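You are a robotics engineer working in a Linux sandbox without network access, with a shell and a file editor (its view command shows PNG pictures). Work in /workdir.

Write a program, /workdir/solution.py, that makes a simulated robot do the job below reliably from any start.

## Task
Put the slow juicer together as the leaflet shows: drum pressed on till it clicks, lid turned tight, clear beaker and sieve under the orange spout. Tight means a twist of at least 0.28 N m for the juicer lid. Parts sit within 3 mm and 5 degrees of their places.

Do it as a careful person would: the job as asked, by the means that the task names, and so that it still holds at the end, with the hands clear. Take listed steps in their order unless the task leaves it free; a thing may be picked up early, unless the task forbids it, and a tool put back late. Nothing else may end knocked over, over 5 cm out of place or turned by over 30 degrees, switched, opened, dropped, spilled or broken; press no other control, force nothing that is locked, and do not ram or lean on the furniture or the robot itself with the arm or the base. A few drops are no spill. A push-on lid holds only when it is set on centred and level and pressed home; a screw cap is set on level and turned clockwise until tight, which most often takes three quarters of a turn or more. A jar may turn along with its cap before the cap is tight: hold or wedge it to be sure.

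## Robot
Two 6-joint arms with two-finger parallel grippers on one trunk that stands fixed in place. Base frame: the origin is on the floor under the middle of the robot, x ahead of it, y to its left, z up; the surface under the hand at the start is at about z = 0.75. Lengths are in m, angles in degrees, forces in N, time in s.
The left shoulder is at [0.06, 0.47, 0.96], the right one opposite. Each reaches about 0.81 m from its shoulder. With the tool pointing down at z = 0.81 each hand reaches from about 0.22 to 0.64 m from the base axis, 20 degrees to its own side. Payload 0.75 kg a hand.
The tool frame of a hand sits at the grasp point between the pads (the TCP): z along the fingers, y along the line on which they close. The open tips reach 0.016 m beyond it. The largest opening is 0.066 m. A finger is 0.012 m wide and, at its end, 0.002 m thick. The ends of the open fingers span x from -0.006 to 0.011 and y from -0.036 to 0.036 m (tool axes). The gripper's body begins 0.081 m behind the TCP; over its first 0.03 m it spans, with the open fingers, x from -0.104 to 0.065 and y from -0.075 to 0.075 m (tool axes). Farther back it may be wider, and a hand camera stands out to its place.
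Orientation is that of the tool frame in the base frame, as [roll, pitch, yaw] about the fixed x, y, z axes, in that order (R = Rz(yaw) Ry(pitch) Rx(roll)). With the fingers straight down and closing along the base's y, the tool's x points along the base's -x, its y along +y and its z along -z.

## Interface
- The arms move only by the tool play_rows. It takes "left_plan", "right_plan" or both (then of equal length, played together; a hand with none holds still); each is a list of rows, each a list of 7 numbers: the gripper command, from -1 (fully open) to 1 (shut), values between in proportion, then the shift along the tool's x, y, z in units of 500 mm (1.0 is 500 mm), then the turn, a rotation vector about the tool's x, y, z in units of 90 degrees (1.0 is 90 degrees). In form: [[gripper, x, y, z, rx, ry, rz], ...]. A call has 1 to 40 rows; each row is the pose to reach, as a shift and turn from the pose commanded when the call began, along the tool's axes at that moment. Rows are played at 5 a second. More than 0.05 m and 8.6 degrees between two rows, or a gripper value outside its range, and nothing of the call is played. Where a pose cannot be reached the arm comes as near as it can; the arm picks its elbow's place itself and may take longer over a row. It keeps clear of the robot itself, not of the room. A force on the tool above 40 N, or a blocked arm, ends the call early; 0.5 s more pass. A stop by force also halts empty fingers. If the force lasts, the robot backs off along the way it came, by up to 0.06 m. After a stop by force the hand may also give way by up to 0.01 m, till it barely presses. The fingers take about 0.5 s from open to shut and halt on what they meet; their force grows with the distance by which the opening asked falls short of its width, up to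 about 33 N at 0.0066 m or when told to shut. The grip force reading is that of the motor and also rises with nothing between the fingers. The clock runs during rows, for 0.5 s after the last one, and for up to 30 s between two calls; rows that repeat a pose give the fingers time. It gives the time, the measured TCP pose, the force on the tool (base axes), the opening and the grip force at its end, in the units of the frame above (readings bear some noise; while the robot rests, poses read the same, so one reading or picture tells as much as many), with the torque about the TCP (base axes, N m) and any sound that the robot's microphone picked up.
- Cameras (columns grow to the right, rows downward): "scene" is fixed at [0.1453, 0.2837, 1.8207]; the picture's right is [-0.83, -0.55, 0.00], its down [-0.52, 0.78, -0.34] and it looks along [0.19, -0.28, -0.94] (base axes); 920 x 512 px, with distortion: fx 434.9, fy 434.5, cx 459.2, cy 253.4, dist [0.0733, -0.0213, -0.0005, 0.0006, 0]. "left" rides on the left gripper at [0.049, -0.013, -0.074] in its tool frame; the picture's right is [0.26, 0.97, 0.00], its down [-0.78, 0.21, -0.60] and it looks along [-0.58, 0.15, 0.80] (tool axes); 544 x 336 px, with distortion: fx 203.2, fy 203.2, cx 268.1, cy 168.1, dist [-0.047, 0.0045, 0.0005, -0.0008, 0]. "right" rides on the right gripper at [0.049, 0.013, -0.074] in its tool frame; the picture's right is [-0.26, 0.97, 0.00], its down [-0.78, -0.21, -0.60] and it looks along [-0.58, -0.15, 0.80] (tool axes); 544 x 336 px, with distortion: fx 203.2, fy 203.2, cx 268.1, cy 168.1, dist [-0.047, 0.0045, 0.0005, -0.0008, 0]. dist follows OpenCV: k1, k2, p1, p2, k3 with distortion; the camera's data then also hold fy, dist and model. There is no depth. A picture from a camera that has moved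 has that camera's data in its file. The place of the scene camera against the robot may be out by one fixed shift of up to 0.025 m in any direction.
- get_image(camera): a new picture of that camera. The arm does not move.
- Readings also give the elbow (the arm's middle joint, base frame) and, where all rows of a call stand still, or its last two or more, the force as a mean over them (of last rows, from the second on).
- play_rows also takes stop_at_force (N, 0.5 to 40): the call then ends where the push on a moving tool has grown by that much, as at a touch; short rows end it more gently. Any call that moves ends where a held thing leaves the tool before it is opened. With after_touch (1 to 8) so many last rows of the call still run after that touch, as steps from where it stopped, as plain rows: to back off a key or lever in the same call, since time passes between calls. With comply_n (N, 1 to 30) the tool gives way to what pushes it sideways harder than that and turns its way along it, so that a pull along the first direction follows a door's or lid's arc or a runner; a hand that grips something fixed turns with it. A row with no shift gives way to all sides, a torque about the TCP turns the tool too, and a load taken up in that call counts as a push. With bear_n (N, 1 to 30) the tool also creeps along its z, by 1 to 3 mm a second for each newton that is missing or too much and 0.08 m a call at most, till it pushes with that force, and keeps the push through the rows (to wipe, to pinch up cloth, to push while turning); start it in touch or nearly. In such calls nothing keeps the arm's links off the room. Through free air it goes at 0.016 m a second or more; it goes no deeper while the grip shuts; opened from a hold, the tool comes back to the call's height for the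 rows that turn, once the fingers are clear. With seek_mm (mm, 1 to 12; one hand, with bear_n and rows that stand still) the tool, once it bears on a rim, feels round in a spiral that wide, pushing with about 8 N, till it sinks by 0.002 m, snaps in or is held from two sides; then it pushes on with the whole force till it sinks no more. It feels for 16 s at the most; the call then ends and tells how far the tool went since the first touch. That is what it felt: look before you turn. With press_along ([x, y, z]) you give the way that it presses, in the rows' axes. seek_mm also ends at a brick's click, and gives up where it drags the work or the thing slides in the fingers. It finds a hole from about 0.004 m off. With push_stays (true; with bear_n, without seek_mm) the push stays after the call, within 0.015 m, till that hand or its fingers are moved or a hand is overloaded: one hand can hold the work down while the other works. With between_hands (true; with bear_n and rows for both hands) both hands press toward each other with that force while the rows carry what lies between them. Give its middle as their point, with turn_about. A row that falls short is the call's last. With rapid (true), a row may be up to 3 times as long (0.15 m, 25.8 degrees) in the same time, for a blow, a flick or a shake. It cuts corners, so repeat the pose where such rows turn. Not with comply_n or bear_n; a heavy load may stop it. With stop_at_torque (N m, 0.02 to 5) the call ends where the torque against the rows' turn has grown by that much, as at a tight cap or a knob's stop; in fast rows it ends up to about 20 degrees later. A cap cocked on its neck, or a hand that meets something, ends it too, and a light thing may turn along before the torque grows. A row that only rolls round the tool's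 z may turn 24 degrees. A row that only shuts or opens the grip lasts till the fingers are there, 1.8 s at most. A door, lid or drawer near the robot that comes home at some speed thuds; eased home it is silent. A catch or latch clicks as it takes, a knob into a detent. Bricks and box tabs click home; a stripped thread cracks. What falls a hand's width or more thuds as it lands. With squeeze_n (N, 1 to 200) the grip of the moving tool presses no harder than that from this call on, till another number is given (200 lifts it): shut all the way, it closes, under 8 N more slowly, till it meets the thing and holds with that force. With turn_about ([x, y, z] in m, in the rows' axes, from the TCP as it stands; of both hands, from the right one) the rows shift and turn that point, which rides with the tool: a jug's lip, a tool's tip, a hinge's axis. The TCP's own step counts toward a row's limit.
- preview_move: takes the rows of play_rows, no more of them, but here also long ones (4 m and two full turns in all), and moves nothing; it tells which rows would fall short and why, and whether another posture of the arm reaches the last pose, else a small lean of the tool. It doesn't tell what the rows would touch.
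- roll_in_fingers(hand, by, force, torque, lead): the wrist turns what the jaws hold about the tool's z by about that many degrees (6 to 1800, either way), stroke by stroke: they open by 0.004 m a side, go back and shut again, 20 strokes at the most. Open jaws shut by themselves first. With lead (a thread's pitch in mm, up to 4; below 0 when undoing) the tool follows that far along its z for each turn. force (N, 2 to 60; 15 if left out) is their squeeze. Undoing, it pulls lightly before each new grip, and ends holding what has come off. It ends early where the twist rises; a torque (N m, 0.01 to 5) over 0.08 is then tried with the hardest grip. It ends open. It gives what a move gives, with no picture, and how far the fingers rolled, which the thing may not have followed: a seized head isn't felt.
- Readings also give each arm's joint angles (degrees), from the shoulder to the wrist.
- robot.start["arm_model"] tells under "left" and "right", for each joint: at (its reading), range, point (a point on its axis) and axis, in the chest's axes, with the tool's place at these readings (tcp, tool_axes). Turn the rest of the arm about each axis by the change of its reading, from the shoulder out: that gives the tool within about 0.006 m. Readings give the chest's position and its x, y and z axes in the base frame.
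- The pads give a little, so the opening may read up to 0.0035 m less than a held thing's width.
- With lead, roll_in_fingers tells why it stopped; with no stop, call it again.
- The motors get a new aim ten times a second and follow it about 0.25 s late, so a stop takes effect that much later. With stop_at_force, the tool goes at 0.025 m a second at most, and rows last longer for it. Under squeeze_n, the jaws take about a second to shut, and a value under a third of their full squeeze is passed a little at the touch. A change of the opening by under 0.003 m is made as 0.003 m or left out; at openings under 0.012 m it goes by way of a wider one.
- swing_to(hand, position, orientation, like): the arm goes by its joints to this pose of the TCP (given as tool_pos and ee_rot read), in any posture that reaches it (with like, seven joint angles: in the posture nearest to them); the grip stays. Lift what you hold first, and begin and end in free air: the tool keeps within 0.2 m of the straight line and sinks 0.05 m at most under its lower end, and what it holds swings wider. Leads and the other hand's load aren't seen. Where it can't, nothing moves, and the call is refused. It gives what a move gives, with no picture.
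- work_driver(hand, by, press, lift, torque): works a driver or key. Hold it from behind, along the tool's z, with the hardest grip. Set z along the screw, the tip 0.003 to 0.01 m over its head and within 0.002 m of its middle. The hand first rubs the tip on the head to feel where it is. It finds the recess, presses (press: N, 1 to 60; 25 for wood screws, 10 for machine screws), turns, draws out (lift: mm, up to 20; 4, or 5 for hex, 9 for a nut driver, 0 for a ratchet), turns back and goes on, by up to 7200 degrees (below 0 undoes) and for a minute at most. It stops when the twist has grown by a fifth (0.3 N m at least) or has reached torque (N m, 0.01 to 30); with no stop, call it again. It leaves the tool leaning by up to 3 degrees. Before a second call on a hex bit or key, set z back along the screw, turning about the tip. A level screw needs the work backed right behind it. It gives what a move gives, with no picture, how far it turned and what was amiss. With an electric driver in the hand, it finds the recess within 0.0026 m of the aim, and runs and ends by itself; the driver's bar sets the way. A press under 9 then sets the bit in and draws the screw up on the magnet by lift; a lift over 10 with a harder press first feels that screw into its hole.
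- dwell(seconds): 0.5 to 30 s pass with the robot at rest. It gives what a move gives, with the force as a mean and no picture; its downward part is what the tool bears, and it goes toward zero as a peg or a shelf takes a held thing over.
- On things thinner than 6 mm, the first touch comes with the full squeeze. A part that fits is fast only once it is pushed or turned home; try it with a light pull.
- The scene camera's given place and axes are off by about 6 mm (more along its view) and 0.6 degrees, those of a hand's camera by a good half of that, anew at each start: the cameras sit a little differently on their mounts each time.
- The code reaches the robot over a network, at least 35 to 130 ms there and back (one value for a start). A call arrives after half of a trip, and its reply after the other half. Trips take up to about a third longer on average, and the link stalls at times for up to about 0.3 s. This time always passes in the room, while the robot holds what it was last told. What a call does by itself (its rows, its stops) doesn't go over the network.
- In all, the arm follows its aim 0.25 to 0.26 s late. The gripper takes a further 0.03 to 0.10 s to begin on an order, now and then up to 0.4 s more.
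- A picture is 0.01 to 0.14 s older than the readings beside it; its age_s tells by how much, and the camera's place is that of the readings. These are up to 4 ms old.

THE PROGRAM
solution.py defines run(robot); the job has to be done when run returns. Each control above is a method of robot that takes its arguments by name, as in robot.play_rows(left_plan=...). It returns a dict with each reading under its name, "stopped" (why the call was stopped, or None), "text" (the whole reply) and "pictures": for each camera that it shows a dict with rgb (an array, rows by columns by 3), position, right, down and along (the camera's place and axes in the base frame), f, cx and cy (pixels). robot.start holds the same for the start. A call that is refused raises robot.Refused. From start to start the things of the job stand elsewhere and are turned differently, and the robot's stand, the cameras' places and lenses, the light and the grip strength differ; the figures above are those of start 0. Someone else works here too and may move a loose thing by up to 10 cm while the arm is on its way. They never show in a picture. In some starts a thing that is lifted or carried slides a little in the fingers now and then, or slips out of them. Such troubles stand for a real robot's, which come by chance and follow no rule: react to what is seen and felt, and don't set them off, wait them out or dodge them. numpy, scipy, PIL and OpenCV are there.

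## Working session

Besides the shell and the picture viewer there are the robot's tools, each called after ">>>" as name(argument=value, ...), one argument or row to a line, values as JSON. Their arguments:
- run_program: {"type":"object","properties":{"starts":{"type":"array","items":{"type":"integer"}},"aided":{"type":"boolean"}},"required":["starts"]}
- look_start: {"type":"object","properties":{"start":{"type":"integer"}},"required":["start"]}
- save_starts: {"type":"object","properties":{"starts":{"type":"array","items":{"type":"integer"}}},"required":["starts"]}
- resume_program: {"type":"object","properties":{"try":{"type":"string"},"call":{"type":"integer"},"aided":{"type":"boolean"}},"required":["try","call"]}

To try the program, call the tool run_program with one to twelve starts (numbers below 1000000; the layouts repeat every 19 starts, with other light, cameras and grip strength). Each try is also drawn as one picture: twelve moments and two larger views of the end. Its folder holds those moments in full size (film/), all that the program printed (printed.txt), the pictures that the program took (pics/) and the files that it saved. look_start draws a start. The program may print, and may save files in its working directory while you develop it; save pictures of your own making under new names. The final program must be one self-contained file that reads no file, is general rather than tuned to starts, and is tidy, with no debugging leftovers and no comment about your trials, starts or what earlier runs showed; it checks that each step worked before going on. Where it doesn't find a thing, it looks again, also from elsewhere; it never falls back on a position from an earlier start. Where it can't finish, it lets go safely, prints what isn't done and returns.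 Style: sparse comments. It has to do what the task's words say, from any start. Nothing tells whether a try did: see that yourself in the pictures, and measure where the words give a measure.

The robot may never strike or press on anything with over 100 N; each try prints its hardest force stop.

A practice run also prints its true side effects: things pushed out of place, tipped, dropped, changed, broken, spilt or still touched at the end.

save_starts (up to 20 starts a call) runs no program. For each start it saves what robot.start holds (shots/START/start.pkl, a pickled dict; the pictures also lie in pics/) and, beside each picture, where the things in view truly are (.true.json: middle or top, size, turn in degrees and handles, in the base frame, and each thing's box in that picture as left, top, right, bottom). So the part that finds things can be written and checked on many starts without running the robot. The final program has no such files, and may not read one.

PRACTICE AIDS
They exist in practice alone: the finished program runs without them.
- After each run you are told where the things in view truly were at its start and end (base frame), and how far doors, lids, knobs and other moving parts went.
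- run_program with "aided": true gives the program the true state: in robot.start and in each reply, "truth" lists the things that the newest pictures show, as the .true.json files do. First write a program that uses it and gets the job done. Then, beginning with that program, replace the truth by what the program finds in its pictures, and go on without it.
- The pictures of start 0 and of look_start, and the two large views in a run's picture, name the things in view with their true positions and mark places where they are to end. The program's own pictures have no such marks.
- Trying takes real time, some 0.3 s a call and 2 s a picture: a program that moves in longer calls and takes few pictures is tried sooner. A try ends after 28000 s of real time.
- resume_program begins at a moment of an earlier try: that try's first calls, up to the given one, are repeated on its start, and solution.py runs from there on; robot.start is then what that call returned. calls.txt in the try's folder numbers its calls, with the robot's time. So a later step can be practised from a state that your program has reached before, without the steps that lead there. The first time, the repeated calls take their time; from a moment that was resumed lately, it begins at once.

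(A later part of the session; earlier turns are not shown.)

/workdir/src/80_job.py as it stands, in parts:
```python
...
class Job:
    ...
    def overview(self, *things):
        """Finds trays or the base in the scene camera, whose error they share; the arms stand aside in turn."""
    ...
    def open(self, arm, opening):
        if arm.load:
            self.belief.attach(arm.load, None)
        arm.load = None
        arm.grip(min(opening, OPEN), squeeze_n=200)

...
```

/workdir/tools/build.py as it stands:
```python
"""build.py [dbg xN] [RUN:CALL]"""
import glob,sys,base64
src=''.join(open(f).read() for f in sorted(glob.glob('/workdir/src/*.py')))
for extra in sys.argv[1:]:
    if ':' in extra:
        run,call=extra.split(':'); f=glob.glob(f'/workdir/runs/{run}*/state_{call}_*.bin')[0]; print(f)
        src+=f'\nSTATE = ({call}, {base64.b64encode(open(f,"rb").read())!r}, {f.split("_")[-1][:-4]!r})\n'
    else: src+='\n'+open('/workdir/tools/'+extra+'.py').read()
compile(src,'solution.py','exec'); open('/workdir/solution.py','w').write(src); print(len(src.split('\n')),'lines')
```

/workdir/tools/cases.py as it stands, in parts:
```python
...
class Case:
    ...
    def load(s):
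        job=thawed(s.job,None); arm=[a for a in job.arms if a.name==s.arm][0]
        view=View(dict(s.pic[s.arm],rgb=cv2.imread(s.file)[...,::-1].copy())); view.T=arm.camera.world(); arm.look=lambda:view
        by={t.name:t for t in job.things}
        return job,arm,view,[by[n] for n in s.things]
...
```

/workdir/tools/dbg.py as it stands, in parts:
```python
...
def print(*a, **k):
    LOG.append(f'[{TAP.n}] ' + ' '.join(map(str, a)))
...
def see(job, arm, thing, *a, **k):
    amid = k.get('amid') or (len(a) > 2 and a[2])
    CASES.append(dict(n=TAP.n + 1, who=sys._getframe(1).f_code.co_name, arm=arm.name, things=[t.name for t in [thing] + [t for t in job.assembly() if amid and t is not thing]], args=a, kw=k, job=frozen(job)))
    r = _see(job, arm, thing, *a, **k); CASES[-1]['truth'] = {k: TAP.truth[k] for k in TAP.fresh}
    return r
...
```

>>> resume_program(
  try="032_start53",
  call=220,
  aided=true,
)

```text
start 53: the program ran to its end; ended at 1126 s after 362 calls; force stops 0; side effects: none; picture: runs/036_start53/film.png
truly, at the start (base frame, m): slow juicer base middle [0.55, 0.005, 0.813], turned -90.0 degrees; green wiper cage middle [0.499, 0.208, 0.781], turned -90.0 degrees; clear juice beaker middle [0.387, 0.414, 0.786], turned -90.0 degrees; froth sieve middle [0.387, 0.32, 0.769], turned -90.0 degrees; orange seal middle [0.387, 0.238, 0.759], turned -90.0 degrees; cone strainer middle [0.493, -0.333, 0.786], turned -92.0 degrees; black pulp beaker middle [0.489, -0.427, 0.786], turned -92.0 degrees; brown auger middle [0.38, -0.212, 0.788], turned -92.0 degrees; cream feed cone middle [0.382, -0.305, 0.771], turned -92.0 degrees; black pusher middle [0.378, -0.399, 0.79], turned -92.0 degrees; juicing drum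 middle [0.499, 0.365, 0.779], turned -90.0 degrees; juicer lid middle [0.491, -0.223, 0.796], turned -92.0 degrees; right juicer tray middle [0.437, -0.315, 0.756], turned -92.0 degrees; left juicer tray middle [0.445, 0.31, 0.756], turned -90.0 degrees; bar spoon middle [0.575, -0.36, 0.754], turned 88.0 degrees; blue ice cream ball middle [0.663, -0.27, 0.779], turned -10.0 degrees
truly, at the end (base frame, m): slow juicer base middle [0.418, 0.003, 0.813], turned -84.0 degrees; green wiper cage middle [0.42, 0.003, 0.883], turned -96.0 degrees; clear juice beaker middle [0.408, 0.096, 0.794], turned -110.0 degrees; froth sieve middle [0.408, 0.096, 0.819], turned -95.0 degrees; cone strainer middle [0.418, 0.003, 0.888], turned -70.0 degrees; black pulp beaker middle [0.429, -0.09, 0.794], turned -43.0 degrees; brown auger middle [0.418, 0.003, 0.9], turned -83.0 degrees; cream feed cone middle [0.419, 0.003, 0.979], turned -41.0 degrees; black pusher middle [0.419, 0.003, 0.975], turned -73.0 degrees; juicing drum middle [0.418, 0.004, 0.875], turned -84.0 degrees; juicer lid middle [0.418, 0.003, 0.932], turned 170.0 degrees; window handle middle [0.296, -0.749, 1.287], turned to 0.0 degrees (shut 0.0, open 90.0); right juicer tray middle [0.437, -0.315, 0.756], turned -92.0 degrees; left juicer tray middle [0.445, 0.31, 0.756], turned -90.0 degrees; paper straw middle [0.595, 0.63, 0.858], turned 145.0 degrees; paper straw middle [0.602, 0.636, 0.858], turned 134.0 degrees
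truly, parts that move: window handle turns from 0 (shut) to 90 (open) degrees: 0 at the start, 0 to 0 on the way, 0 at the end
[232] CORRUPTED cage (0.05, 0.04)
[234] Cage: the base is not where it was.
[237] scene base [(np.float64(0.46), [400.0, 6.0], 6)]
[327] CORRUPTED strainer (-0.02, -0.06)
[328] Strainer: the base is not where it was.
[331] scene base [(np.float64(0.32), [392.0, 10.0], 0)]
[334] scene base [(np.float64(0.33), [388.0, 6.0], -6)]
[337] scene base [(np.float64(0.33), [392.0, 10.0], 0)]
[394] CORRUPTED lid (0.0, 0.06)
[396] Lid: the base is not where it was.
[399] scene base [(np.float64(0.3), [392.0, 6.0], -9)]
[402] scene base [(np.float64(0.31), [388.0, 6.0], -6)]
[405] scene base [(np.float64(0.29), [392.0, 6.0], -9)]
[488] The lid is tight: 0.90 N m after 96 degrees.
[524] CORRUPTED pusher (0.04, -0.03)
[526] Pusher: the base is not where it was.
[528] scene base [(np.float64(0.42), [400.0, 6.0], 3)]
```

```bash
cd /workdir; ls runs | tail -4; grep -n "scene base\|base at\|SOUGHT\|SEATED\|recovered\|CORRUPT\|: the\|: it\|survey" runs/036_start53/log.txt | cut -c1-170; tail -3 runs/036_start53/log.txt | cut -c1-150
```

```text
032_start54
032_start55
032_start56
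036_start53
20:[232] CORRUPTED cage (0.05, 0.04)
24:[234] Cage: the base is not where it was.
27:[237] scene base [(np.float64(0.46), [400.0, 6.0], 6)]
40:[246]   base at [0.42  0.003 0.75 ] 5.8 ([0.418, 0.003, 0.813], [0.75, 0.876], -84.0, 0)
48:[251]   base at [0.419 0.003 0.75 ] 6.0 ([0.418, 0.003, 0.813], [0.75, 0.876], -84.0, 0)
49:[251]   recovered
57:[258]   survey: missing [] cage 0.58
58:[258]   SOUGHT cage [412.2, 411.5, 754.0] 0 true ([0.409, 0.41, 0.781], [0.754, 0.809], -72.0, 0)
107:[291]   SEATED cage belief [1.0, -0.4, -0.0] 0.2 true [2.0, -0.2, -0.0] 0 yaw -12.0
158:[327] CORRUPTED strainer (-0.02, -0.06)
162:[328] Strainer: the base is not where it was.
165:[331] scene base [(np.float64(0.32), [392.0, 10.0], 0)]
168:[334] scene base [(np.float64(0.33), [388.0, 6.0], -6)]
171:[337] scene base [(np.float64(0.33), [392.0, 10.0], 0)]
180:[342]   base at [0.42  0.003 0.75 ] 5.7 ([0.418, 0.003, 0.813], [0.75, 0.876], -84.0, 0)
188:[347]   base at [0.42  0.003 0.75 ] 5.9 ([0.418, 0.003, 0.813], [0.75, 0.876], -84.0, 0)
189:[347]   recovered
195:[350]   SEATED strainer belief [-0.8, 0.8, 0.6] 0.3 true [0.0, 0.0, -0.0] 0 yaw 14.0
244:[382]   SEATED auger belief [-0.2, 0.3, 0.1] 0.5 true [0.0, 0.0, -0.0] 0 yaw 1.0
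264:[394] CORRUPTED lid (0.0, 0.06)
268:[396] Lid: the base is not where it was.
271:[399] scene base [(np.float64(0.3), [392.0, 6.0], -9)]
274:[402] scene base [(np.float64(0.31), [388.0, 6.0], -6)]
277:[405] scene base [(np.float64(0.29), [392.0, 6.0], -9)]
292:[416]   base at [0.42  0.003 0.75 ] 5.8 ([0.418, 0.003, 0.813], [0.75, 0.876], -84.0, 0)
300:[421]   base at [0.42  0.003 0.75 ] 5.9 ([0.418, 0.003, 0.813], [0.75, 0.876], -84.0, 0)
301:[421]   recovered
308:[427]   survey: missing [] lid 0.50 0.20 0.17
309:[427]   SOUGHT lid [474.2, -418.1, 754.0] 0 true ([0.472, -0.417, 0.796], [0.754, 0.838], -120.0, 0)
356:[458]   SEATED lid belief [0.7, 0.5, 1.8] 0.3 true [0.0, 0.0, 3.0] 0 yaw -16.0
427:[515]   SEATED feed cone belief [-0.5, -0.3, 0.4] 0.4 true [0.0, 0.0, -0.0] 0 yaw 42.0
444:[524] CORRUPTED pusher (0.04, -0.03)
448:[526] Pusher: the base is not where it was.
450:[528] scene base [(np.float64(0.42), [400.0, 6.0], 3)]
464:[538]   base at [0.42  0.002 0.75 ] 5.8 ([0.418, 0.003, 0.813], [0.75, 0.876], -84.0, 0)
472:[543]   base at [0.42  0.002 0.75 ] 5.8 ([0.418, 0.003, 0.813], [0.75, 0.876], -84.0, 0)
473:[543]   recovered
480:[549]   survey: missing [] pushe 0.57 0.24 0.24
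481:[549]   SOUGHT pusher [505.3, -216.5, 754.0] 0 true ([0.504, -0.217, 0.79], [0.754, 0.826], -103.0, 0)
528:[580]   SEATED pusher belief [0.4, 0.1, 0.2] 0.5 true [1.0, -0.1, -0.0] 0 yaw 11.0
530:[581]   recovered
[581]      move r 10 by [-9.7, -12.2, 55.7] miss [0.2, -0.3, 0.6] F [2.3, 3.3, 2.2] w 65.5 
[581]   recovered
[582]      move r 18 by [-134.1, -458.8, -0.4] miss [0.7, 0.4, 1.3] F [-0.8, 1.3, -0.8] w 65.5 
```

```bash
cd /workdir
python3 tools/build.py dbg
```

```text
1644 lines
```

>>> run_program(
  starts=[55,57,58,59,60,61,62,63,64,65,66,67],
  aided=true,
)

```text
start 55: the program ran to its end; ended at 847 s after 463 calls; force stops 0; side effects: none; picture: runs/037_start55/film.png
truly, at the start (base frame, m): slow juicer base middle [0.5, 0.055, 0.813], turned -90.0 degrees; green wiper cage middle [0.428, 0.264, 0.781], turned -92.0 degrees; clear juice beaker middle [0.325, 0.474, 0.786], turned -92.0 degrees; froth sieve middle [0.321, 0.38, 0.769], turned -92.0 degrees; orange seal middle [0.318, 0.298, 0.759], turned -92.0 degrees; cone strainer middle [0.451, -0.266, 0.786], turned -90.0 degrees; black pulp beaker middle [0.451, -0.36, 0.786], turned -90.0 degrees; brown auger middle [0.333, -0.15, 0.788], turned -90.0 degrees; cream feed cone middle [0.339, -0.242, 0.771], turned -90.0 degrees; black pusher middle [0.339, -0.336, 0.79], turned -90.0 degrees; juicing drum middle [0.435, 0.42, 0.779], turned -92.0 degrees; juicer lid middle [0.445, -0.156, 0.796], turned -90.0 degrees; right juicer tray middle [0.395, -0.25, 0.756], turned -90.0 degrees; bar spoon middle [0.525, -0.31, 0.754], turned 88.0 degrees; left juicer tray middle [0.379, 0.368, 0.756], turned -92.0 degrees; blue ice cream ball middle [0.613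, -0.22, 0.779], turned -10.0 degrees
truly, at the end (base frame, m): slow juicer base middle [0.351, 0.057, 0.813], turned -86.0 degrees; green wiper cage middle [0.352, 0.057, 0.883], turned -110.0 degrees; clear juice beaker middle [0.344, 0.151, 0.794], turned -112.0 degrees; froth sieve middle [0.343, 0.151, 0.819], turned -162.0 degrees; orange seal middle [0.351, 0.057, 0.86], turned -113.0 degrees; cone strainer middle [0.352, 0.057, 0.888], turned -40.0 degrees; black pulp beaker middle [0.358, -0.037, 0.794], turned -30.0 degrees; brown auger middle [0.351, 0.057, 0.9], turned -59.0 degrees; cream feed cone middle [0.351, 0.057, 0.979], turned -48.0 degrees; black pusher middle [0.351, 0.058, 0.975], turned -74.0 degrees; juicing drum middle [0.351, 0.058, 0.875], turned -85.0 degrees; juicer lid middle [0.351, 0.057, 0.932], turned -130.0 degrees; left juicer tray middle [0.379, 0.368, 0.756], turned -92.0 degrees; paper straw middle [0.573, 0.631, 0.858], turned -84.0 degrees; paper straw middle [0.545, 0.68, 0.858], turned 145.0 degrees; paper straw middle [0.552, 0.686, 0.858], turned 134.0 degrees
[391] The lid is tight: 1.00 N m after 96 degrees.
[461] The juicer is put together.

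start 57: the program ran to its end; ended at 877 s after 497 calls; force stops 0; side effects: none; picture: runs/037_start57/film.png
truly, at the start (base frame, m): slow juicer base middle [0.55, 0.055, 0.813], turned -90.0 degrees; green wiper cage middle [0.487, 0.29, 0.781], turned -90.0 degrees; clear juice beaker middle [0.376, 0.497, 0.786], turned -90.0 degrees; froth sieve middle [0.375, 0.403, 0.769], turned -90.0 degrees; orange seal middle [0.375, 0.321, 0.759], turned -90.0 degrees; cone strainer middle [0.484, -0.308, 0.786], turned -91.0 degrees; black pulp beaker middle [0.483, -0.402, 0.786], turned -91.0 degrees; brown auger middle [0.369, -0.189, 0.788], turned -91.0 degrees; cream feed cone middle [0.373, -0.281, 0.771], turned -91.0 degrees; black pusher middle [0.371, -0.375, 0.79], turned -91.0 degrees; juicing drum middle [0.488, 0.447, 0.779], turned -90.0 degrees; juicer lid middle [0.48, -0.197, 0.796], turned -91.0 degrees; right juicer tray middle [0.429, -0.291, 0.756], turned -91.0 degrees
truly, at the end (base frame, m): slow juicer base middle [0.401, 0.045, 0.813], turned -86.0 degrees; green wiper cage middle [0.402, 0.044, 0.883], turned -123.0 degrees; clear juice beaker middle [0.396, 0.139, 0.794], turned -121.0 degrees; froth sieve middle [0.396, 0.138, 0.819], turned -160.0 degrees; orange seal middle [0.402, 0.044, 0.86], turned -129.0 degrees; cone strainer middle [0.402, 0.045, 0.888], turned -71.0 degrees; black pulp beaker middle [0.407, -0.049, 0.794], turned -42.0 degrees; brown auger middle [0.401, 0.044, 0.9], turned -92.0 degrees; cream feed cone middle [0.402, 0.045, 0.979], turned -44.0 degrees; black pusher middle [0.402, 0.046, 0.975], turned -72.0 degrees; juicing drum middle [0.401, 0.046, 0.875], turned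 -86.0 degrees; juicer lid middle [0.401, 0.045, 0.932], turned -131.0 degrees; left juicer tray middle [0.433, 0.392, 0.756], turned -90.0 degrees; right juicer tray middle [0.429, -0.291, 0.756], turned -91.0 degrees
truly, parts that move: window handle turns from 0 (shut) to 90 (open) degrees: 0 at the start, 0 to 0 on the way, 0 at the end
[241] Seal: it slipped out of the fingers.
[424] The lid is tight: 0.92 N m after 96 degrees.
[495] The juicer is put together.

start 58: the program ran to its end; ended at 798 s after 458 calls; force stops 0; side effects: none; picture: runs/037_start58/film.png
truly, at the start (base frame, m): slow juicer base middle [0.6, 0.055, 0.813], turned -90.0 degrees; green wiper cage middle [0.549, 0.258, 0.781], turned -90.0 degrees; clear juice beaker middle [0.437, 0.464, 0.786], turned -90.0 degrees; froth sieve middle [0.437, 0.37, 0.769], turned -90.0 degrees; orange seal middle [0.437, 0.288, 0.759], turned -90.0 degrees; cone strainer middle [0.531, -0.292, 0.786], turned -91.0 degrees; black pulp beaker middle [0.531, -0.386, 0.786], turned -91.0 degrees; brown auger middle [0.414, -0.175, 0.788], turned -91.0 degrees; cream feed cone middle [0.42, -0.267, 0.771], turned -91.0 degrees; black pusher middle [0.419, -0.361, 0.79], turned -91.0 degrees; juicing drum middle [0.549, 0.415, 0.779], turned -90.0 degrees; juicer lid middle [0.526, -0.182, 0.796], turned -91.0 degrees; right juicer tray middle [0.476, -0.275, 0.756], turned -91.0 degrees; bar spoon middle [0.625, -0.31, 0.754], turned 88.0 degrees; left juicer tray middle [0.495, 0.36, 0.756], turned -90.0 degrees; blue ice cream ball middle [0.713, -0.22, 0.779], turned -10.0 degrees
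truly, at the end (base frame, m): slow juicer base middle [0.453, 0.043, 0.813], turned -85.0 degrees; green wiper cage middle [0.454, 0.043, 0.883], turned -124.0 degrees; clear juice beaker middle [0.444, 0.136, 0.794], turned -120.0 degrees; froth sieve middle [0.444, 0.137, 0.819], turned -99.0 degrees; orange seal middle [0.453, 0.043, 0.86], turned -113.0 degrees; cone strainer middle [0.453, 0.043, 0.888], turned -80.0 degrees; black pulp beaker middle [0.462, -0.051, 0.794], turned -41.0 degrees; brown auger middle [0.453, 0.043, 0.9], turned -101.0 degrees; cream feed cone middle [0.453, 0.043, 0.979], turned -38.0 degrees; black pusher middle [0.453, 0.044, 0.975], turned -40.0 degrees; juicing drum middle [0.453, 0.044, 0.875], turned -84.0 degrees; juicer lid middle [0.453, 0.043, 0.932], turned -150.0 degrees; left juicer tray middle [0.495, 0.36, 0.756], turned -90.0 degrees
truly, parts that move: window handle turns from 0 (shut) to 90 (open) degrees: 0 at the start, 0 to 0 on the way, 0 at the end
[389] The lid is tight: 0.76 N m after 100 degrees.
[456] The juicer is put together.

start 59: the program ran to its end; ended at 829 s after 460 calls; force stops 0; side effects: none; picture: runs/037_start59/film.png
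truly, at the start (base frame, m): slow juicer base middle [0.55, 0.005, 0.813], turned -90.0 degrees; green wiper cage middle [0.483, 0.223, 0.781], turned -92.0 degrees; clear juice beaker middle [0.38, 0.434, 0.786], turned -92.0 degrees; froth sieve middle [0.376, 0.34, 0.769], turned -92.0 degrees; orange seal middle [0.372, 0.258, 0.759], turned -92.0 degrees; cone strainer middle [0.489, -0.337, 0.786], turned -93.0 degrees; black pulp beaker middle [0.484, -0.431, 0.786], turned -93.0 degrees; brown auger middle [0.378, -0.214, 0.788], turned -93.0 degrees; cream feed cone middle [0.379, -0.307, 0.771], turned -93.0 degrees; black pusher middle [0.373, -0.4, 0.79], turned -93.0 degrees; juicing drum middle [0.49, 0.38, 0.779], turned -92.0 degrees; juicer lid middle [0.49, -0.227, 0.796], turned -93.0 degrees; right juicer tray middle [0.434, -0.318, 0.756], turned -93.0 degrees; left juicer tray middle [0.433, 0.327, 0.756], turned -92.0 degrees
truly, at the end (base frame, m): slow juicer base middle [0.407, 0.003, 0.813], turned -86.0 degrees; green wiper cage middle [0.407, 0.003, 0.883], turned -113.0 degrees; clear juice beaker middle [0.4, 0.096, 0.794], turned -162.0 degrees; froth sieve middle [0.401, 0.097, 0.819], turned -95.0 degrees; orange seal middle [0.407, 0.003, 0.86], turned -116.0 degrees; cone strainer middle [0.408, 0.003, 0.888], turned -60.0 degrees; black pulp beaker middle [0.414, -0.091, 0.794], turned -44.0 degrees; brown auger middle [0.407, 0.003, 0.9], turned -83.0 degrees; cream feed cone middle [0.408, 0.003, 0.979], turned -41.0 degrees; black pusher middle [0.408, 0.003, 0.975], turned -23.0 degrees; juicing drum middle [0.407, 0.004, 0.875], turned -85.0 degrees; juicer lid middle [0.407, 0.003, 0.932], turned -134.0 degrees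; right juicer tray middle [0.434, -0.318, 0.756], turned -93.0 degrees; left juicer tray middle [0.433, 0.327, 0.756], turned -92.0 degrees; paper straw middle [0.595, 0.63, 0.858], turned 145.0 degrees; paper straw middle [0.602, 0.636, 0.858], turned 134.0 degrees
truly, parts that move: window handle turns from 0 (shut) to 90 (open) degrees: 0 at the start, 0 to 0 on the way, 0 at the end
[391] The lid is tight: 0.84 N m after 96 degrees.
[458] The juicer is put together.

start 60: the program ran to its end; ended at 840 s after 459 calls; force stops 0; side effects: none; picture: runs/037_start60/film.png
truly, at the start (base frame, m): slow juicer base middle [0.5, 0.005, 0.813], turned -90.0 degrees; green wiper cage middle [0.449, 0.208, 0.781], turned -90.0 degrees; clear juice beaker middle [0.337, 0.414, 0.786], turned -90.0 degrees; froth sieve middle [0.337, 0.32, 0.769], turned -90.0 degrees; orange seal middle [0.337, 0.238, 0.759], turned -90.0 degrees; cone strainer middle [0.441, -0.321, 0.786], turned -88.0 degrees; black pulp beaker middle [0.445, -0.415, 0.786], turned -88.0 degrees; brown auger middle [0.319, -0.21, 0.788], turned -88.0 degrees; cream feed cone middle [0.328, -0.301, 0.771], turned -88.0 degrees; black pusher middle [0.332, -0.395, 0.79], turned -88.0 degrees; juicing drum middle [0.449, 0.365, 0.779], turned -90.0 degrees; juicer lid middle [0.431, -0.211, 0.796], turned -88.0 degrees; right juicer tray middle [0.385, -0.307, 0.756], turned -88.0 degrees; bar spoon middle [0.525, -0.36, 0.754], turned 88.0 degrees; blue ice cream ball middle [0.613, -0.27, 0.779], turned -10.0 degrees; left juicer tray middle [0.395, 0.31, 0.756], turned -90.0 degrees
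truly, at the end (base frame, m): slow juicer base middle [0.375, -0.003, 0.813], turned -98.0 degrees; green wiper cage middle [0.376, -0.003, 0.883], turned -121.0 degrees; clear juice beaker middle [0.387, 0.09, 0.794], turned -119.0 degrees; froth sieve middle [0.387, 0.09, 0.819], turned -150.0 degrees; orange seal middle [0.375, -0.003, 0.86], turned -108.0 degrees; cone strainer middle [0.375, -0.002, 0.888], turned -45.0 degrees; black pulp beaker middle [0.363, -0.097, 0.794], turned -68.0 degrees; brown auger middle [0.375, -0.003, 0.9], turned -57.0 degrees; cream feed cone middle [0.375, -0.004, 0.979], turned -40.0 degrees; black pusher middle [0.375, -0.003, 0.975], turned -6.0 degrees; juicing drum middle [0.375, -0.002, 0.875], turned -97.0 degrees; juicer lid middle [0.375, -0.003, 0.932], turned -177.0 degrees; right juicer tray middle [0.385, -0.307, 0.756], turned -88.0 degrees; paper straw middle [0.545, 0.63, 0.858], turned 145.0 degrees; paper straw middle [0.573, 0.581, 0.858], turned -84.0 degrees; paper straw middle [0.552, 0.636, 0.858], turned 134.0 degrees
[391] The lid is tight: 0.90 N m after 96 degrees.
[458] The juicer is put together.

start 61: the program ran to its end; ended at 834 s after 462 calls; force stops 0; side effects: none; picture: runs/037_start61/film.png
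truly, at the start (base frame, m): slow juicer base middle [0.5, 0.005, 0.813], turned -90.0 degrees; green wiper cage middle [0.443, 0.236, 0.781], turned -89.0 degrees; clear juice beaker middle [0.329, 0.44, 0.786], turned -89.0 degrees; froth sieve middle [0.33, 0.346, 0.769], turned -89.0 degrees; orange seal middle [0.331, 0.264, 0.759], turned -89.0 degrees; cone strainer middle [0.451, -0.316, 0.786], turned -90.0 degrees; black pulp beaker middle [0.451, -0.41, 0.786], turned -90.0 degrees; brown auger middle [0.333, -0.2, 0.788], turned -90.0 degrees; cream feed cone middle [0.339, -0.292, 0.771], turned -90.0 degrees; black pusher middle [0.339, -0.386, 0.79], turned -90.0 degrees; juicing drum middle [0.441, 0.393, 0.779], turned -89.0 degrees; juicer lid middle [0.445, -0.206, 0.796], turned -90.0 degrees; right juicer tray middle [0.395, -0.3, 0.756], turned -90.0 degrees; left juicer tray middle [0.388, 0.337, 0.756], turned -89.0 degrees; juicer leaflet middle [0.705, 0.005, 0.883], turned -90.0 degrees; bar spoon middle [0.525, -0.36, 0.754], turned 88.0 degrees
truly, at the end (base frame, m): slow juicer base middle [0.361, 0.021, 0.813], turned -86.0 degrees; green wiper cage middle [0.361, 0.022, 0.883], turned -118.0 degrees; clear juice beaker middle [0.355, 0.115, 0.794], turned -99.0 degrees; froth sieve middle [0.355, 0.115, 0.819], turned -79.0 degrees; orange seal middle [0.361, 0.021, 0.86], turned -107.0 degrees; cone strainer middle [0.361, 0.021, 0.888], turned -47.0 degrees; black pulp beaker middle [0.366, -0.072, 0.794], turned -60.0 degrees; brown auger middle [0.362, 0.022, 0.9], turned -70.0 degrees; cream feed cone middle [0.361, 0.021, 0.979], turned -77.0 degrees; black pusher middle [0.361, 0.022, 0.975], turned -80.0 degrees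; juicing drum middle [0.361, 0.022, 0.875], turned -87.0 degrees; juicer lid middle [0.361, 0.021, 0.932], turned -144.0 degrees; left juicer tray middle [0.388, 0.337, 0.756], turned -89.0 degrees; paper straw middle [0.545, 0.63, 0.858], turned 145.0 degrees; paper straw middle [0.573, 0.581, 0.858], turned -84.0 degrees; paper straw middle [0.552, 0.636, 0.858], turned 134.0 degrees
truly, parts that move: window handle turns from 0 (shut) to 90 (open) degrees: 0 at the start, 0 to 0 on the way, 0 at the end
[146] Drum: it is not where it was.
[395] The lid is tight: 1.29 N m after 108 degrees.
[460] The juicer is put together.

start 62: the program ran to its end; ended at 904 s after 512 calls; force stops 0; side effects: none; picture: runs/037_start62/film.png
truly, at the start (base frame, m): slow juicer base middle [0.55, 0.005, 0.813], turned -90.0 degrees; green wiper cage middle [0.499, 0.208, 0.781], turned -90.0 degrees; clear juice beaker middle [0.387, 0.414, 0.786], turned -90.0 degrees; froth sieve middle [0.387, 0.32, 0.769], turned -90.0 degrees; orange seal middle [0.387, 0.238, 0.759], turned -90.0 degrees; cone strainer middle [0.496, -0.321, 0.786], turned -90.0 degrees; black pulp beaker middle [0.496, -0.415, 0.786], turned -90.0 degrees; brown auger middle [0.378, -0.205, 0.788], turned -90.0 degrees; cream feed cone middle [0.384, -0.297, 0.771], turned -90.0 degrees; black pusher middle [0.384, -0.391, 0.79], turned -90.0 degrees; juicing drum middle [0.499, 0.365, 0.779], turned -90.0 degrees; juicer lid middle [0.49, -0.211, 0.796], turned -90.0 degrees; right juicer tray middle [0.44, -0.305, 0.756], turned -90.0 degrees; left juicer tray middle [0.445, 0.31, 0.756], turned -90.0 degrees; bar spoon middle [0.575, -0.36, 0.754], turned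 88.0 degrees; blue ice cream ball middle [0.663, -0.27, 0.779], turned -10.0 degrees
truly, at the end (base frame, m): slow juicer base middle [0.416, 0.006, 0.813], turned -84.0 degrees; green wiper cage middle [0.416, 0.006, 0.883], turned -110.0 degrees; clear juice beaker middle [0.405, 0.1, 0.794], turned -110.0 degrees; froth sieve middle [0.406, 0.1, 0.819], turned -90.0 degrees; orange seal middle [0.416, 0.006, 0.86], turned -126.0 degrees; cone strainer middle [0.416, 0.005, 0.888], turned -66.0 degrees; black pulp beaker middle [0.427, -0.087, 0.794], turned -70.0 degrees; brown auger middle [0.417, 0.006, 0.9], turned -89.0 degrees; cream feed cone middle [0.416, 0.006, 0.979], turned -45.0 degrees; black pusher middle [0.417, 0.007, 0.975], turned -80.0 degrees; juicing drum middle [0.416, 0.007, 0.875], turned -83.0 degrees; juicer lid middle [0.416, 0.006, 0.932], turned -180.0 degrees; left juicer tray middle [0.445, 0.31, 0.756], turned -90.0 degrees; right juicer tray middle [0.44, -0.305, 0.756], turned -90.0 degrees; paper straw middle [0.595, 0.63, 0.858], turned 145.0 degrees
truly, parts that move: window handle turns from 0 (shut) to 90 (open) degrees: 0 at the start, 0 to 0 on the way, 0 at the end
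[101] Black beaker: it is not where it was.
[438] The lid is tight: 0.89 N m after 96 degrees.
[510] The juicer is put together.

start 63: the program ran to its end; ended at 817 s after 463 calls; force stops 0; side effects: none; picture: runs/037_start63/film.png
truly, at the start (base frame, m): slow juicer base middle [0.6, -0.045, 0.813], turned -90.0 degrees; green wiper cage middle [0.531, 0.167, 0.781], turned -92.0 degrees; clear juice beaker middle [0.427, 0.378, 0.786], turned -92.0 degrees; froth sieve middle [0.423, 0.284, 0.769], turned -92.0 degrees; orange seal middle [0.42, 0.202, 0.759], turned -92.0 degrees; cone strainer middle [0.54, -0.367, 0.786], turned -87.0 degrees; black pulp beaker middle [0.545, -0.461, 0.786], turned -87.0 degrees; brown auger middle [0.417, -0.257, 0.788], turned -87.0 degrees; cream feed cone middle [0.427, -0.349, 0.771], turned -87.0 degrees; black pusher middle [0.432, -0.442, 0.79], turned -87.0 degrees; juicing drum middle [0.537, 0.324, 0.779], turned -92.0 degrees; juicer lid middle [0.529, -0.257, 0.796], turned -87.0 degrees; left juicer tray middle [0.481, 0.272, 0.756], turned -92.0 degrees; right juicer tray middle [0.484, -0.354, 0.756], turned -87.0 degrees
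truly, at the end (base frame, m): slow juicer base middle [0.453, -0.044, 0.813], turned -96.0 degrees; green wiper cage middle [0.453, -0.044, 0.883], turned -102.0 degrees; clear juice beaker middle [0.463, 0.049, 0.794], turned -127.0 degrees; froth sieve middle [0.463, 0.049, 0.819], turned -106.0 degrees; orange seal middle [0.453, -0.044, 0.86], turned -70.0 degrees; cone strainer middle [0.453, -0.045, 0.888], turned -51.0 degrees; black pulp beaker middle [0.443, -0.138, 0.794], turned -33.0 degrees; brown auger middle [0.453, -0.044, 0.9], turned -67.0 degrees; cream feed cone middle [0.454, -0.044, 0.979], turned -25.0 degrees; black pusher middle [0.454, -0.043, 0.975], turned -67.0 degrees; juicing drum middle [0.454, -0.043, 0.875], turned -97.0 degrees; juicer lid middle [0.453, -0.044, 0.932], turned -167.0 degrees; right juicer tray middle [0.484, -0.354, 0.756], turned -87.0 degrees
truly, parts that move: window handle turns from 0 (shut) to 90 (open) degrees: 0 at the start, 0 to 0 on the way, 0 at the end
[399] The lid is tight: 1.04 N m after 96 degrees.
[461] The juicer is put together.

start 64: the program ran to its end; ended at 857 s after 464 calls; force stops 0; side effects: none; picture: runs/037_start64/film.png
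truly, at the start (base frame, m): slow juicer base middle [0.547, -0.097, 0.813], turned -90.0 degrees; green wiper cage middle [0.479, 0.129, 0.781], turned -94.0 degrees; clear juice beaker middle [0.381, 0.342, 0.786], turned -94.0 degrees; froth sieve middle [0.374, 0.248, 0.769], turned -94.0 degrees; orange seal middle [0.369, 0.167, 0.759], turned -94.0 degrees; cone strainer middle [0.492, -0.423, 0.786], turned -91.0 degrees; black pulp beaker middle [0.49, -0.517, 0.786], turned -91.0 degrees; brown auger middle [0.376, -0.305, 0.788], turned -91.0 degrees; cream feed cone middle [0.38, -0.397, 0.771], turned -91.0 degrees; black pusher middle [0.379, -0.491, 0.79], turned -91.0 degrees; juicing drum middle [0.489, 0.286, 0.779], turned -94.0 degrees; juicer lid middle [0.488, -0.313, 0.796], turned -91.0 degrees; left juicer tray middle [0.432, 0.235, 0.756], turned -94.0 degrees; right juicer tray middle [0.436, -0.406, 0.756], turned -91.0 degrees; mug middle [0.62, 0.295, 0.797], turned 110.0 degrees; bar spoon middle [0.575, -0.46, 0.754], turned 88.0 degrees
truly, at the end (base frame, m): slow juicer base middle [0.396, -0.09, 0.813], turned -101.0 degrees; green wiper cage middle [0.395, -0.09, 0.883], turned -86.0 degrees; clear juice beaker middle [0.413, 0.003, 0.794], turned -113.0 degrees; froth sieve middle [0.413, 0.003, 0.819], turned -153.0 degrees; orange seal middle [0.396, -0.09, 0.86], turned -142.0 degrees; cone strainer middle [0.395, -0.089, 0.888], turned -52.0 degrees; black pulp beaker middle [0.378, -0.182, 0.794], turned -41.0 degrees; brown auger middle [0.396, -0.091, 0.9], turned -81.0 degrees; cream feed cone middle [0.396, -0.09, 0.979], turned -30.0 degrees; black pusher middle [0.396, -0.091, 0.975], turned -10.0 degrees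; juicing drum middle [0.396, -0.089, 0.875], turned -100.0 degrees; juicer lid middle [0.396, -0.09, 0.932], turned -120.0 degrees; right juicer tray middle [0.436, -0.406, 0.756], turned -91.0 degrees; paper straw middle [0.595, 0.53, 0.858], turned 145.0 degrees; paper straw middle [0.602, 0.536, 0.858], turned 134.0 degrees; paper straw middle [0.623, 0.481, 0.858], turned -84.0 degrees
[398] The lid is tight: 1.02 N m after 96 degrees.
[462] The juicer is put together.

start 65: the program ran to its end; ended at 29 s after 11 calls; force stops 0; side effects: none; picture: runs/037_start65/film.png
truly, at the start (base frame, m): slow juicer base middle [0.45, 0.005, 0.813], turned -90.0 degrees; green wiper cage middle [0.393, 0.227, 0.781], turned -88.0 degrees; clear juice beaker middle [0.274, 0.429, 0.786], turned -88.0 degrees; froth sieve middle [0.277, 0.335, 0.769], turned -88.0 degrees; orange seal middle [0.28, 0.253, 0.759], turned -88.0 degrees; cone strainer middle [0.401, -0.316, 0.786], turned -90.0 degrees; black pulp beaker middle [0.401, -0.41, 0.786], turned -90.0 degrees; brown auger middle [0.283, -0.2, 0.788], turned -90.0 degrees; cream feed cone middle [0.289, -0.292, 0.771], turned -90.0 degrees; black pusher middle [0.289, -0.386, 0.79], turned -90.0 degrees; juicing drum middle [0.388, 0.384, 0.779], turned -88.0 degrees; juicer lid middle [0.395, -0.206, 0.796], turned -90.0 degrees; juicer leaflet middle [0.655, 0.005, 0.883], turned -90.0 degrees; left juicer tray middle [0.336, 0.327, 0.756], turned -88.0 degrees; right juicer tray middle [0.345, -0.3, 0.756], turned -90.0 degrees; mug middle [0.52, 0.395, 0.797], turned 110.0 degrees
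truly, at the end (base frame, m): slow juicer base middle [0.45, 0.005, 0.813], turned -90.0 degrees; green wiper cage middle [0.393, 0.227, 0.781], turned -88.0 degrees; clear juice beaker middle [0.274, 0.429, 0.786], turned -88.0 degrees; froth sieve middle [0.277, 0.335, 0.769], turned -88.0 degrees; orange seal middle [0.28, 0.253, 0.759], turned -88.0 degrees; cone strainer middle [0.401, -0.316, 0.786], turned -90.0 degrees; black pulp beaker middle [0.401, -0.41, 0.786], turned -90.0 degrees; brown auger middle [0.283, -0.2, 0.788], turned -90.0 degrees; cream feed cone middle [0.289, -0.292, 0.771], turned -90.0 degrees; black pusher middle [0.289, -0.386, 0.79], turned -90.0 degrees; juicing drum middle [0.388, 0.384, 0.779], turned -88.0 degrees; juicer lid middle [0.395, -0.206, 0.796], turned -90.0 degrees; window handle middle [0.196, -0.749, 1.287], turned to 0.0 degrees (shut 0.0, open 90.0); paper straw middle [0.495, 0.63, 0.858], turned 145.0 degrees; paper straw middle [0.522, 0.581, 0.858], turned -84.0 degrees; paper straw middle [0.502, 0.636, 0.858], turned 134.0 degrees
truly, parts that move: window handle turns from 0 (shut) to 90 (open) degrees: 0 at the start, 0 to 0 on the way, 0 at the end
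[9] Stopped: the right tray was not found. Not fitted: clear beaker, black beaker, sieve, drum, seal, cage, strainer, auger, lid, feed cone, pusher.

start 66: the program ran to its end; ended at 833 s after 453 calls; force stops 0; side effects: none; picture: runs/037_start66/film.png
truly, at the start (base frame, m): slow juicer base middle [0.606, -0.046, 0.813], turned -88.0 degrees; green wiper cage middle [0.549, 0.158, 0.781], turned -90.0 degrees; clear juice beaker middle [0.437, 0.364, 0.786], turned -90.0 degrees; froth sieve middle [0.437, 0.27, 0.769], turned -90.0 degrees; orange seal middle [0.437, 0.188, 0.759], turned -90.0 degrees; cone strainer middle [0.533, -0.374, 0.786], turned -90.0 degrees; black pulp beaker middle [0.534, -0.468, 0.786], turned -90.0 degrees; brown auger middle [0.415, -0.259, 0.788], turned -90.0 degrees; cream feed cone middle [0.421, -0.351, 0.771], turned -90.0 degrees; black pusher middle [0.422, -0.445, 0.79], turned -90.0 degrees; juicing drum middle [0.549, 0.315, 0.779], turned -90.0 degrees; juicer lid middle [0.527, -0.264, 0.796], turned -90.0 degrees; right juicer tray middle [0.477, -0.359, 0.756], turned -90.0 degrees; bar spoon middle [0.625, -0.41, 0.754], turned 88.0 degrees; blue ice cream ball middle [0.713, -0.32, 0.779], turned -10.0 degrees; green ice cream ball middle [0.731, -0.288, 0.779], turned -50.0 degrees
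truly, at the end (base frame, m): slow juicer base middle [0.456, -0.063, 0.813], turned -93.0 degrees; green wiper cage middle [0.457, -0.063, 0.883], turned -85.0 degrees; clear juice beaker middle [0.46, 0.032, 0.794], turned -120.0 degrees; froth sieve middle [0.46, 0.032, 0.819], turned -130.0 degrees; orange seal middle [0.456, -0.063, 0.86], turned -145.0 degrees; cone strainer middle [0.455, -0.063, 0.888], turned -52.0 degrees; black pulp beaker middle [0.451, -0.157, 0.794], turned -40.0 degrees; brown auger middle [0.456, -0.064, 0.9], turned -69.0 degrees; cream feed cone middle [0.456, -0.063, 0.979], turned -43.0 degrees; black pusher middle [0.456, -0.062, 0.975], turned -10.0 degrees; juicing drum middle [0.456, -0.062, 0.875], turned -93.0 degrees; juicer lid middle [0.456, -0.063, 0.932], turned -130.0 degrees; window handle middle [0.346, -0.799, 1.287], turned to 0.0 degrees (shut 0.0, open 90.0); right juicer tray middle [0.477, -0.359, 0.756], turned -90.0 degrees
truly, parts that move: window handle turns from 0 (shut) to 90 (open) degrees: 0 at the start, 0 to 0 on the way, 0 at the end
[18] Base: the base is not where it was; looking again.
[390] The lid is tight: 0.95 N m after 96 degrees.
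[452] The juicer is put together.

start 67: the program ran to its end; ended at 838 s after 473 calls; force stops 0; side effects: none; picture: runs/037_start67/film.png
truly, at the start (base frame, m): slow juicer base middle [0.61, -0.048, 0.813], turned -88.0 degrees; green wiper cage middle [0.544, 0.17, 0.781], turned -87.0 degrees; clear juice beaker middle [0.422, 0.37, 0.786], turned -87.0 degrees; froth sieve middle [0.427, 0.276, 0.769], turned -87.0 degrees; orange seal middle [0.431, 0.194, 0.759], turned -87.0 degrees; cone strainer middle [0.544, -0.373, 0.786], turned -91.0 degrees; black pulp beaker middle [0.542, -0.467, 0.786], turned -91.0 degrees; brown auger middle [0.428, -0.255, 0.788], turned -91.0 degrees; cream feed cone middle [0.432, -0.347, 0.771], turned -91.0 degrees; black pusher middle [0.431, -0.441, 0.79], turned -91.0 degrees; juicing drum middle [0.537, 0.327, 0.779], turned -87.0 degrees; juicer lid middle [0.54, -0.263, 0.796], turned -91.0 degrees; left juicer tray middle [0.485, 0.269, 0.756], turned -87.0 degrees; right juicer tray middle [0.488, -0.356, 0.756], turned -91.0 degrees
truly, at the end (base frame, m): slow juicer base middle [0.462, -0.05, 0.813], turned -96.0 degrees; green wiper cage middle [0.463, -0.05, 0.883], turned -126.0 degrees; clear juice beaker middle [0.471, 0.044, 0.794], turned -157.0 degrees; froth sieve middle [0.472, 0.044, 0.819], turned -147.0 degrees; orange seal middle [0.462, -0.05, 0.86], turned -70.0 degrees; cone strainer middle [0.462, -0.051, 0.888], turned -53.0 degrees; black pulp beaker middle [0.453, -0.144, 0.794], turned -41.0 degrees; brown auger middle [0.462, -0.05, 0.9], turned -71.0 degrees; cream feed cone middle [0.462, -0.05, 0.979], turned -39.0 degrees; black pusher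 middle [0.462, -0.05, 0.975], turned -71.0 degrees; juicing drum middle [0.462, -0.049, 0.875], turned -97.0 degrees; juicer lid middle [0.462, -0.05, 0.932], turned 175.0 degrees; right juicer tray middle [0.488, -0.356, 0.756], turned -91.0 degrees
truly, parts that move: window handle turns from 0 (shut) to 90 (open) degrees: 0 at the start, 0 to 0 on the way, 0 at the end
[404] The lid is tight: 0.96 N m after 108 degrees.
[471] The juicer is put together.
```

```bash
cd /workdir; python3 - <<'EOF'
import cv2,json,numpy as np
ims=[cv2.imread(f'runs/037_start65/pics/{n}_scene.png') for n in ('000','003','007','011')]
cv2.imwrite('view/m.png',cv2.resize(np.vstack([np.hstack(ims[:2]),np.hstack(ims[2:])]),None,fx=.7,fy=.7,interpolation=cv2.INTER_AREA))
print(json.load(open('runs/037_start65/pics/000_scene.json')))
EOF
cd tools; python3 ov.py 'runs/037_start65/pics/0*_scene.png'
```

```text
{'position': [-0.2363, 1.096, 1.3304], 'right': [-0.9033, -0.4291, 0.0], 'down': [-0.1549, 0.3261, -0.9326], 'along': [0.4001, -0.8424, -0.361], 'f': 682.9, 'cx': 459.2, 'cy': 253.4, 'fy': 682.3, 'dist': [0.0733, -0.0213, -0.0005, 0.0006, 0], 'model': 'radial', 'age_s': 0.056}
65 000 [-0.24, 1.1, 1.33] 0.27  22  -2 | 0.25  21  -3 | 0.29   5 -24 BAD
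65 003 [-0.24, 1.1, 1.33] 0.28  10  -2 | 0.26  17  -3 | 0.23  19 -18 BAD
65 007 [-0.24, 1.1, 1.33] 0.27  30  -5 | 0.25   3   0 | 0.26   2 -24 BAD
65 011 [-0.24, 1.1, 1.33] 0.28  26  -5 | 0.00   0   0 | 0.23  89  36 BAD
```

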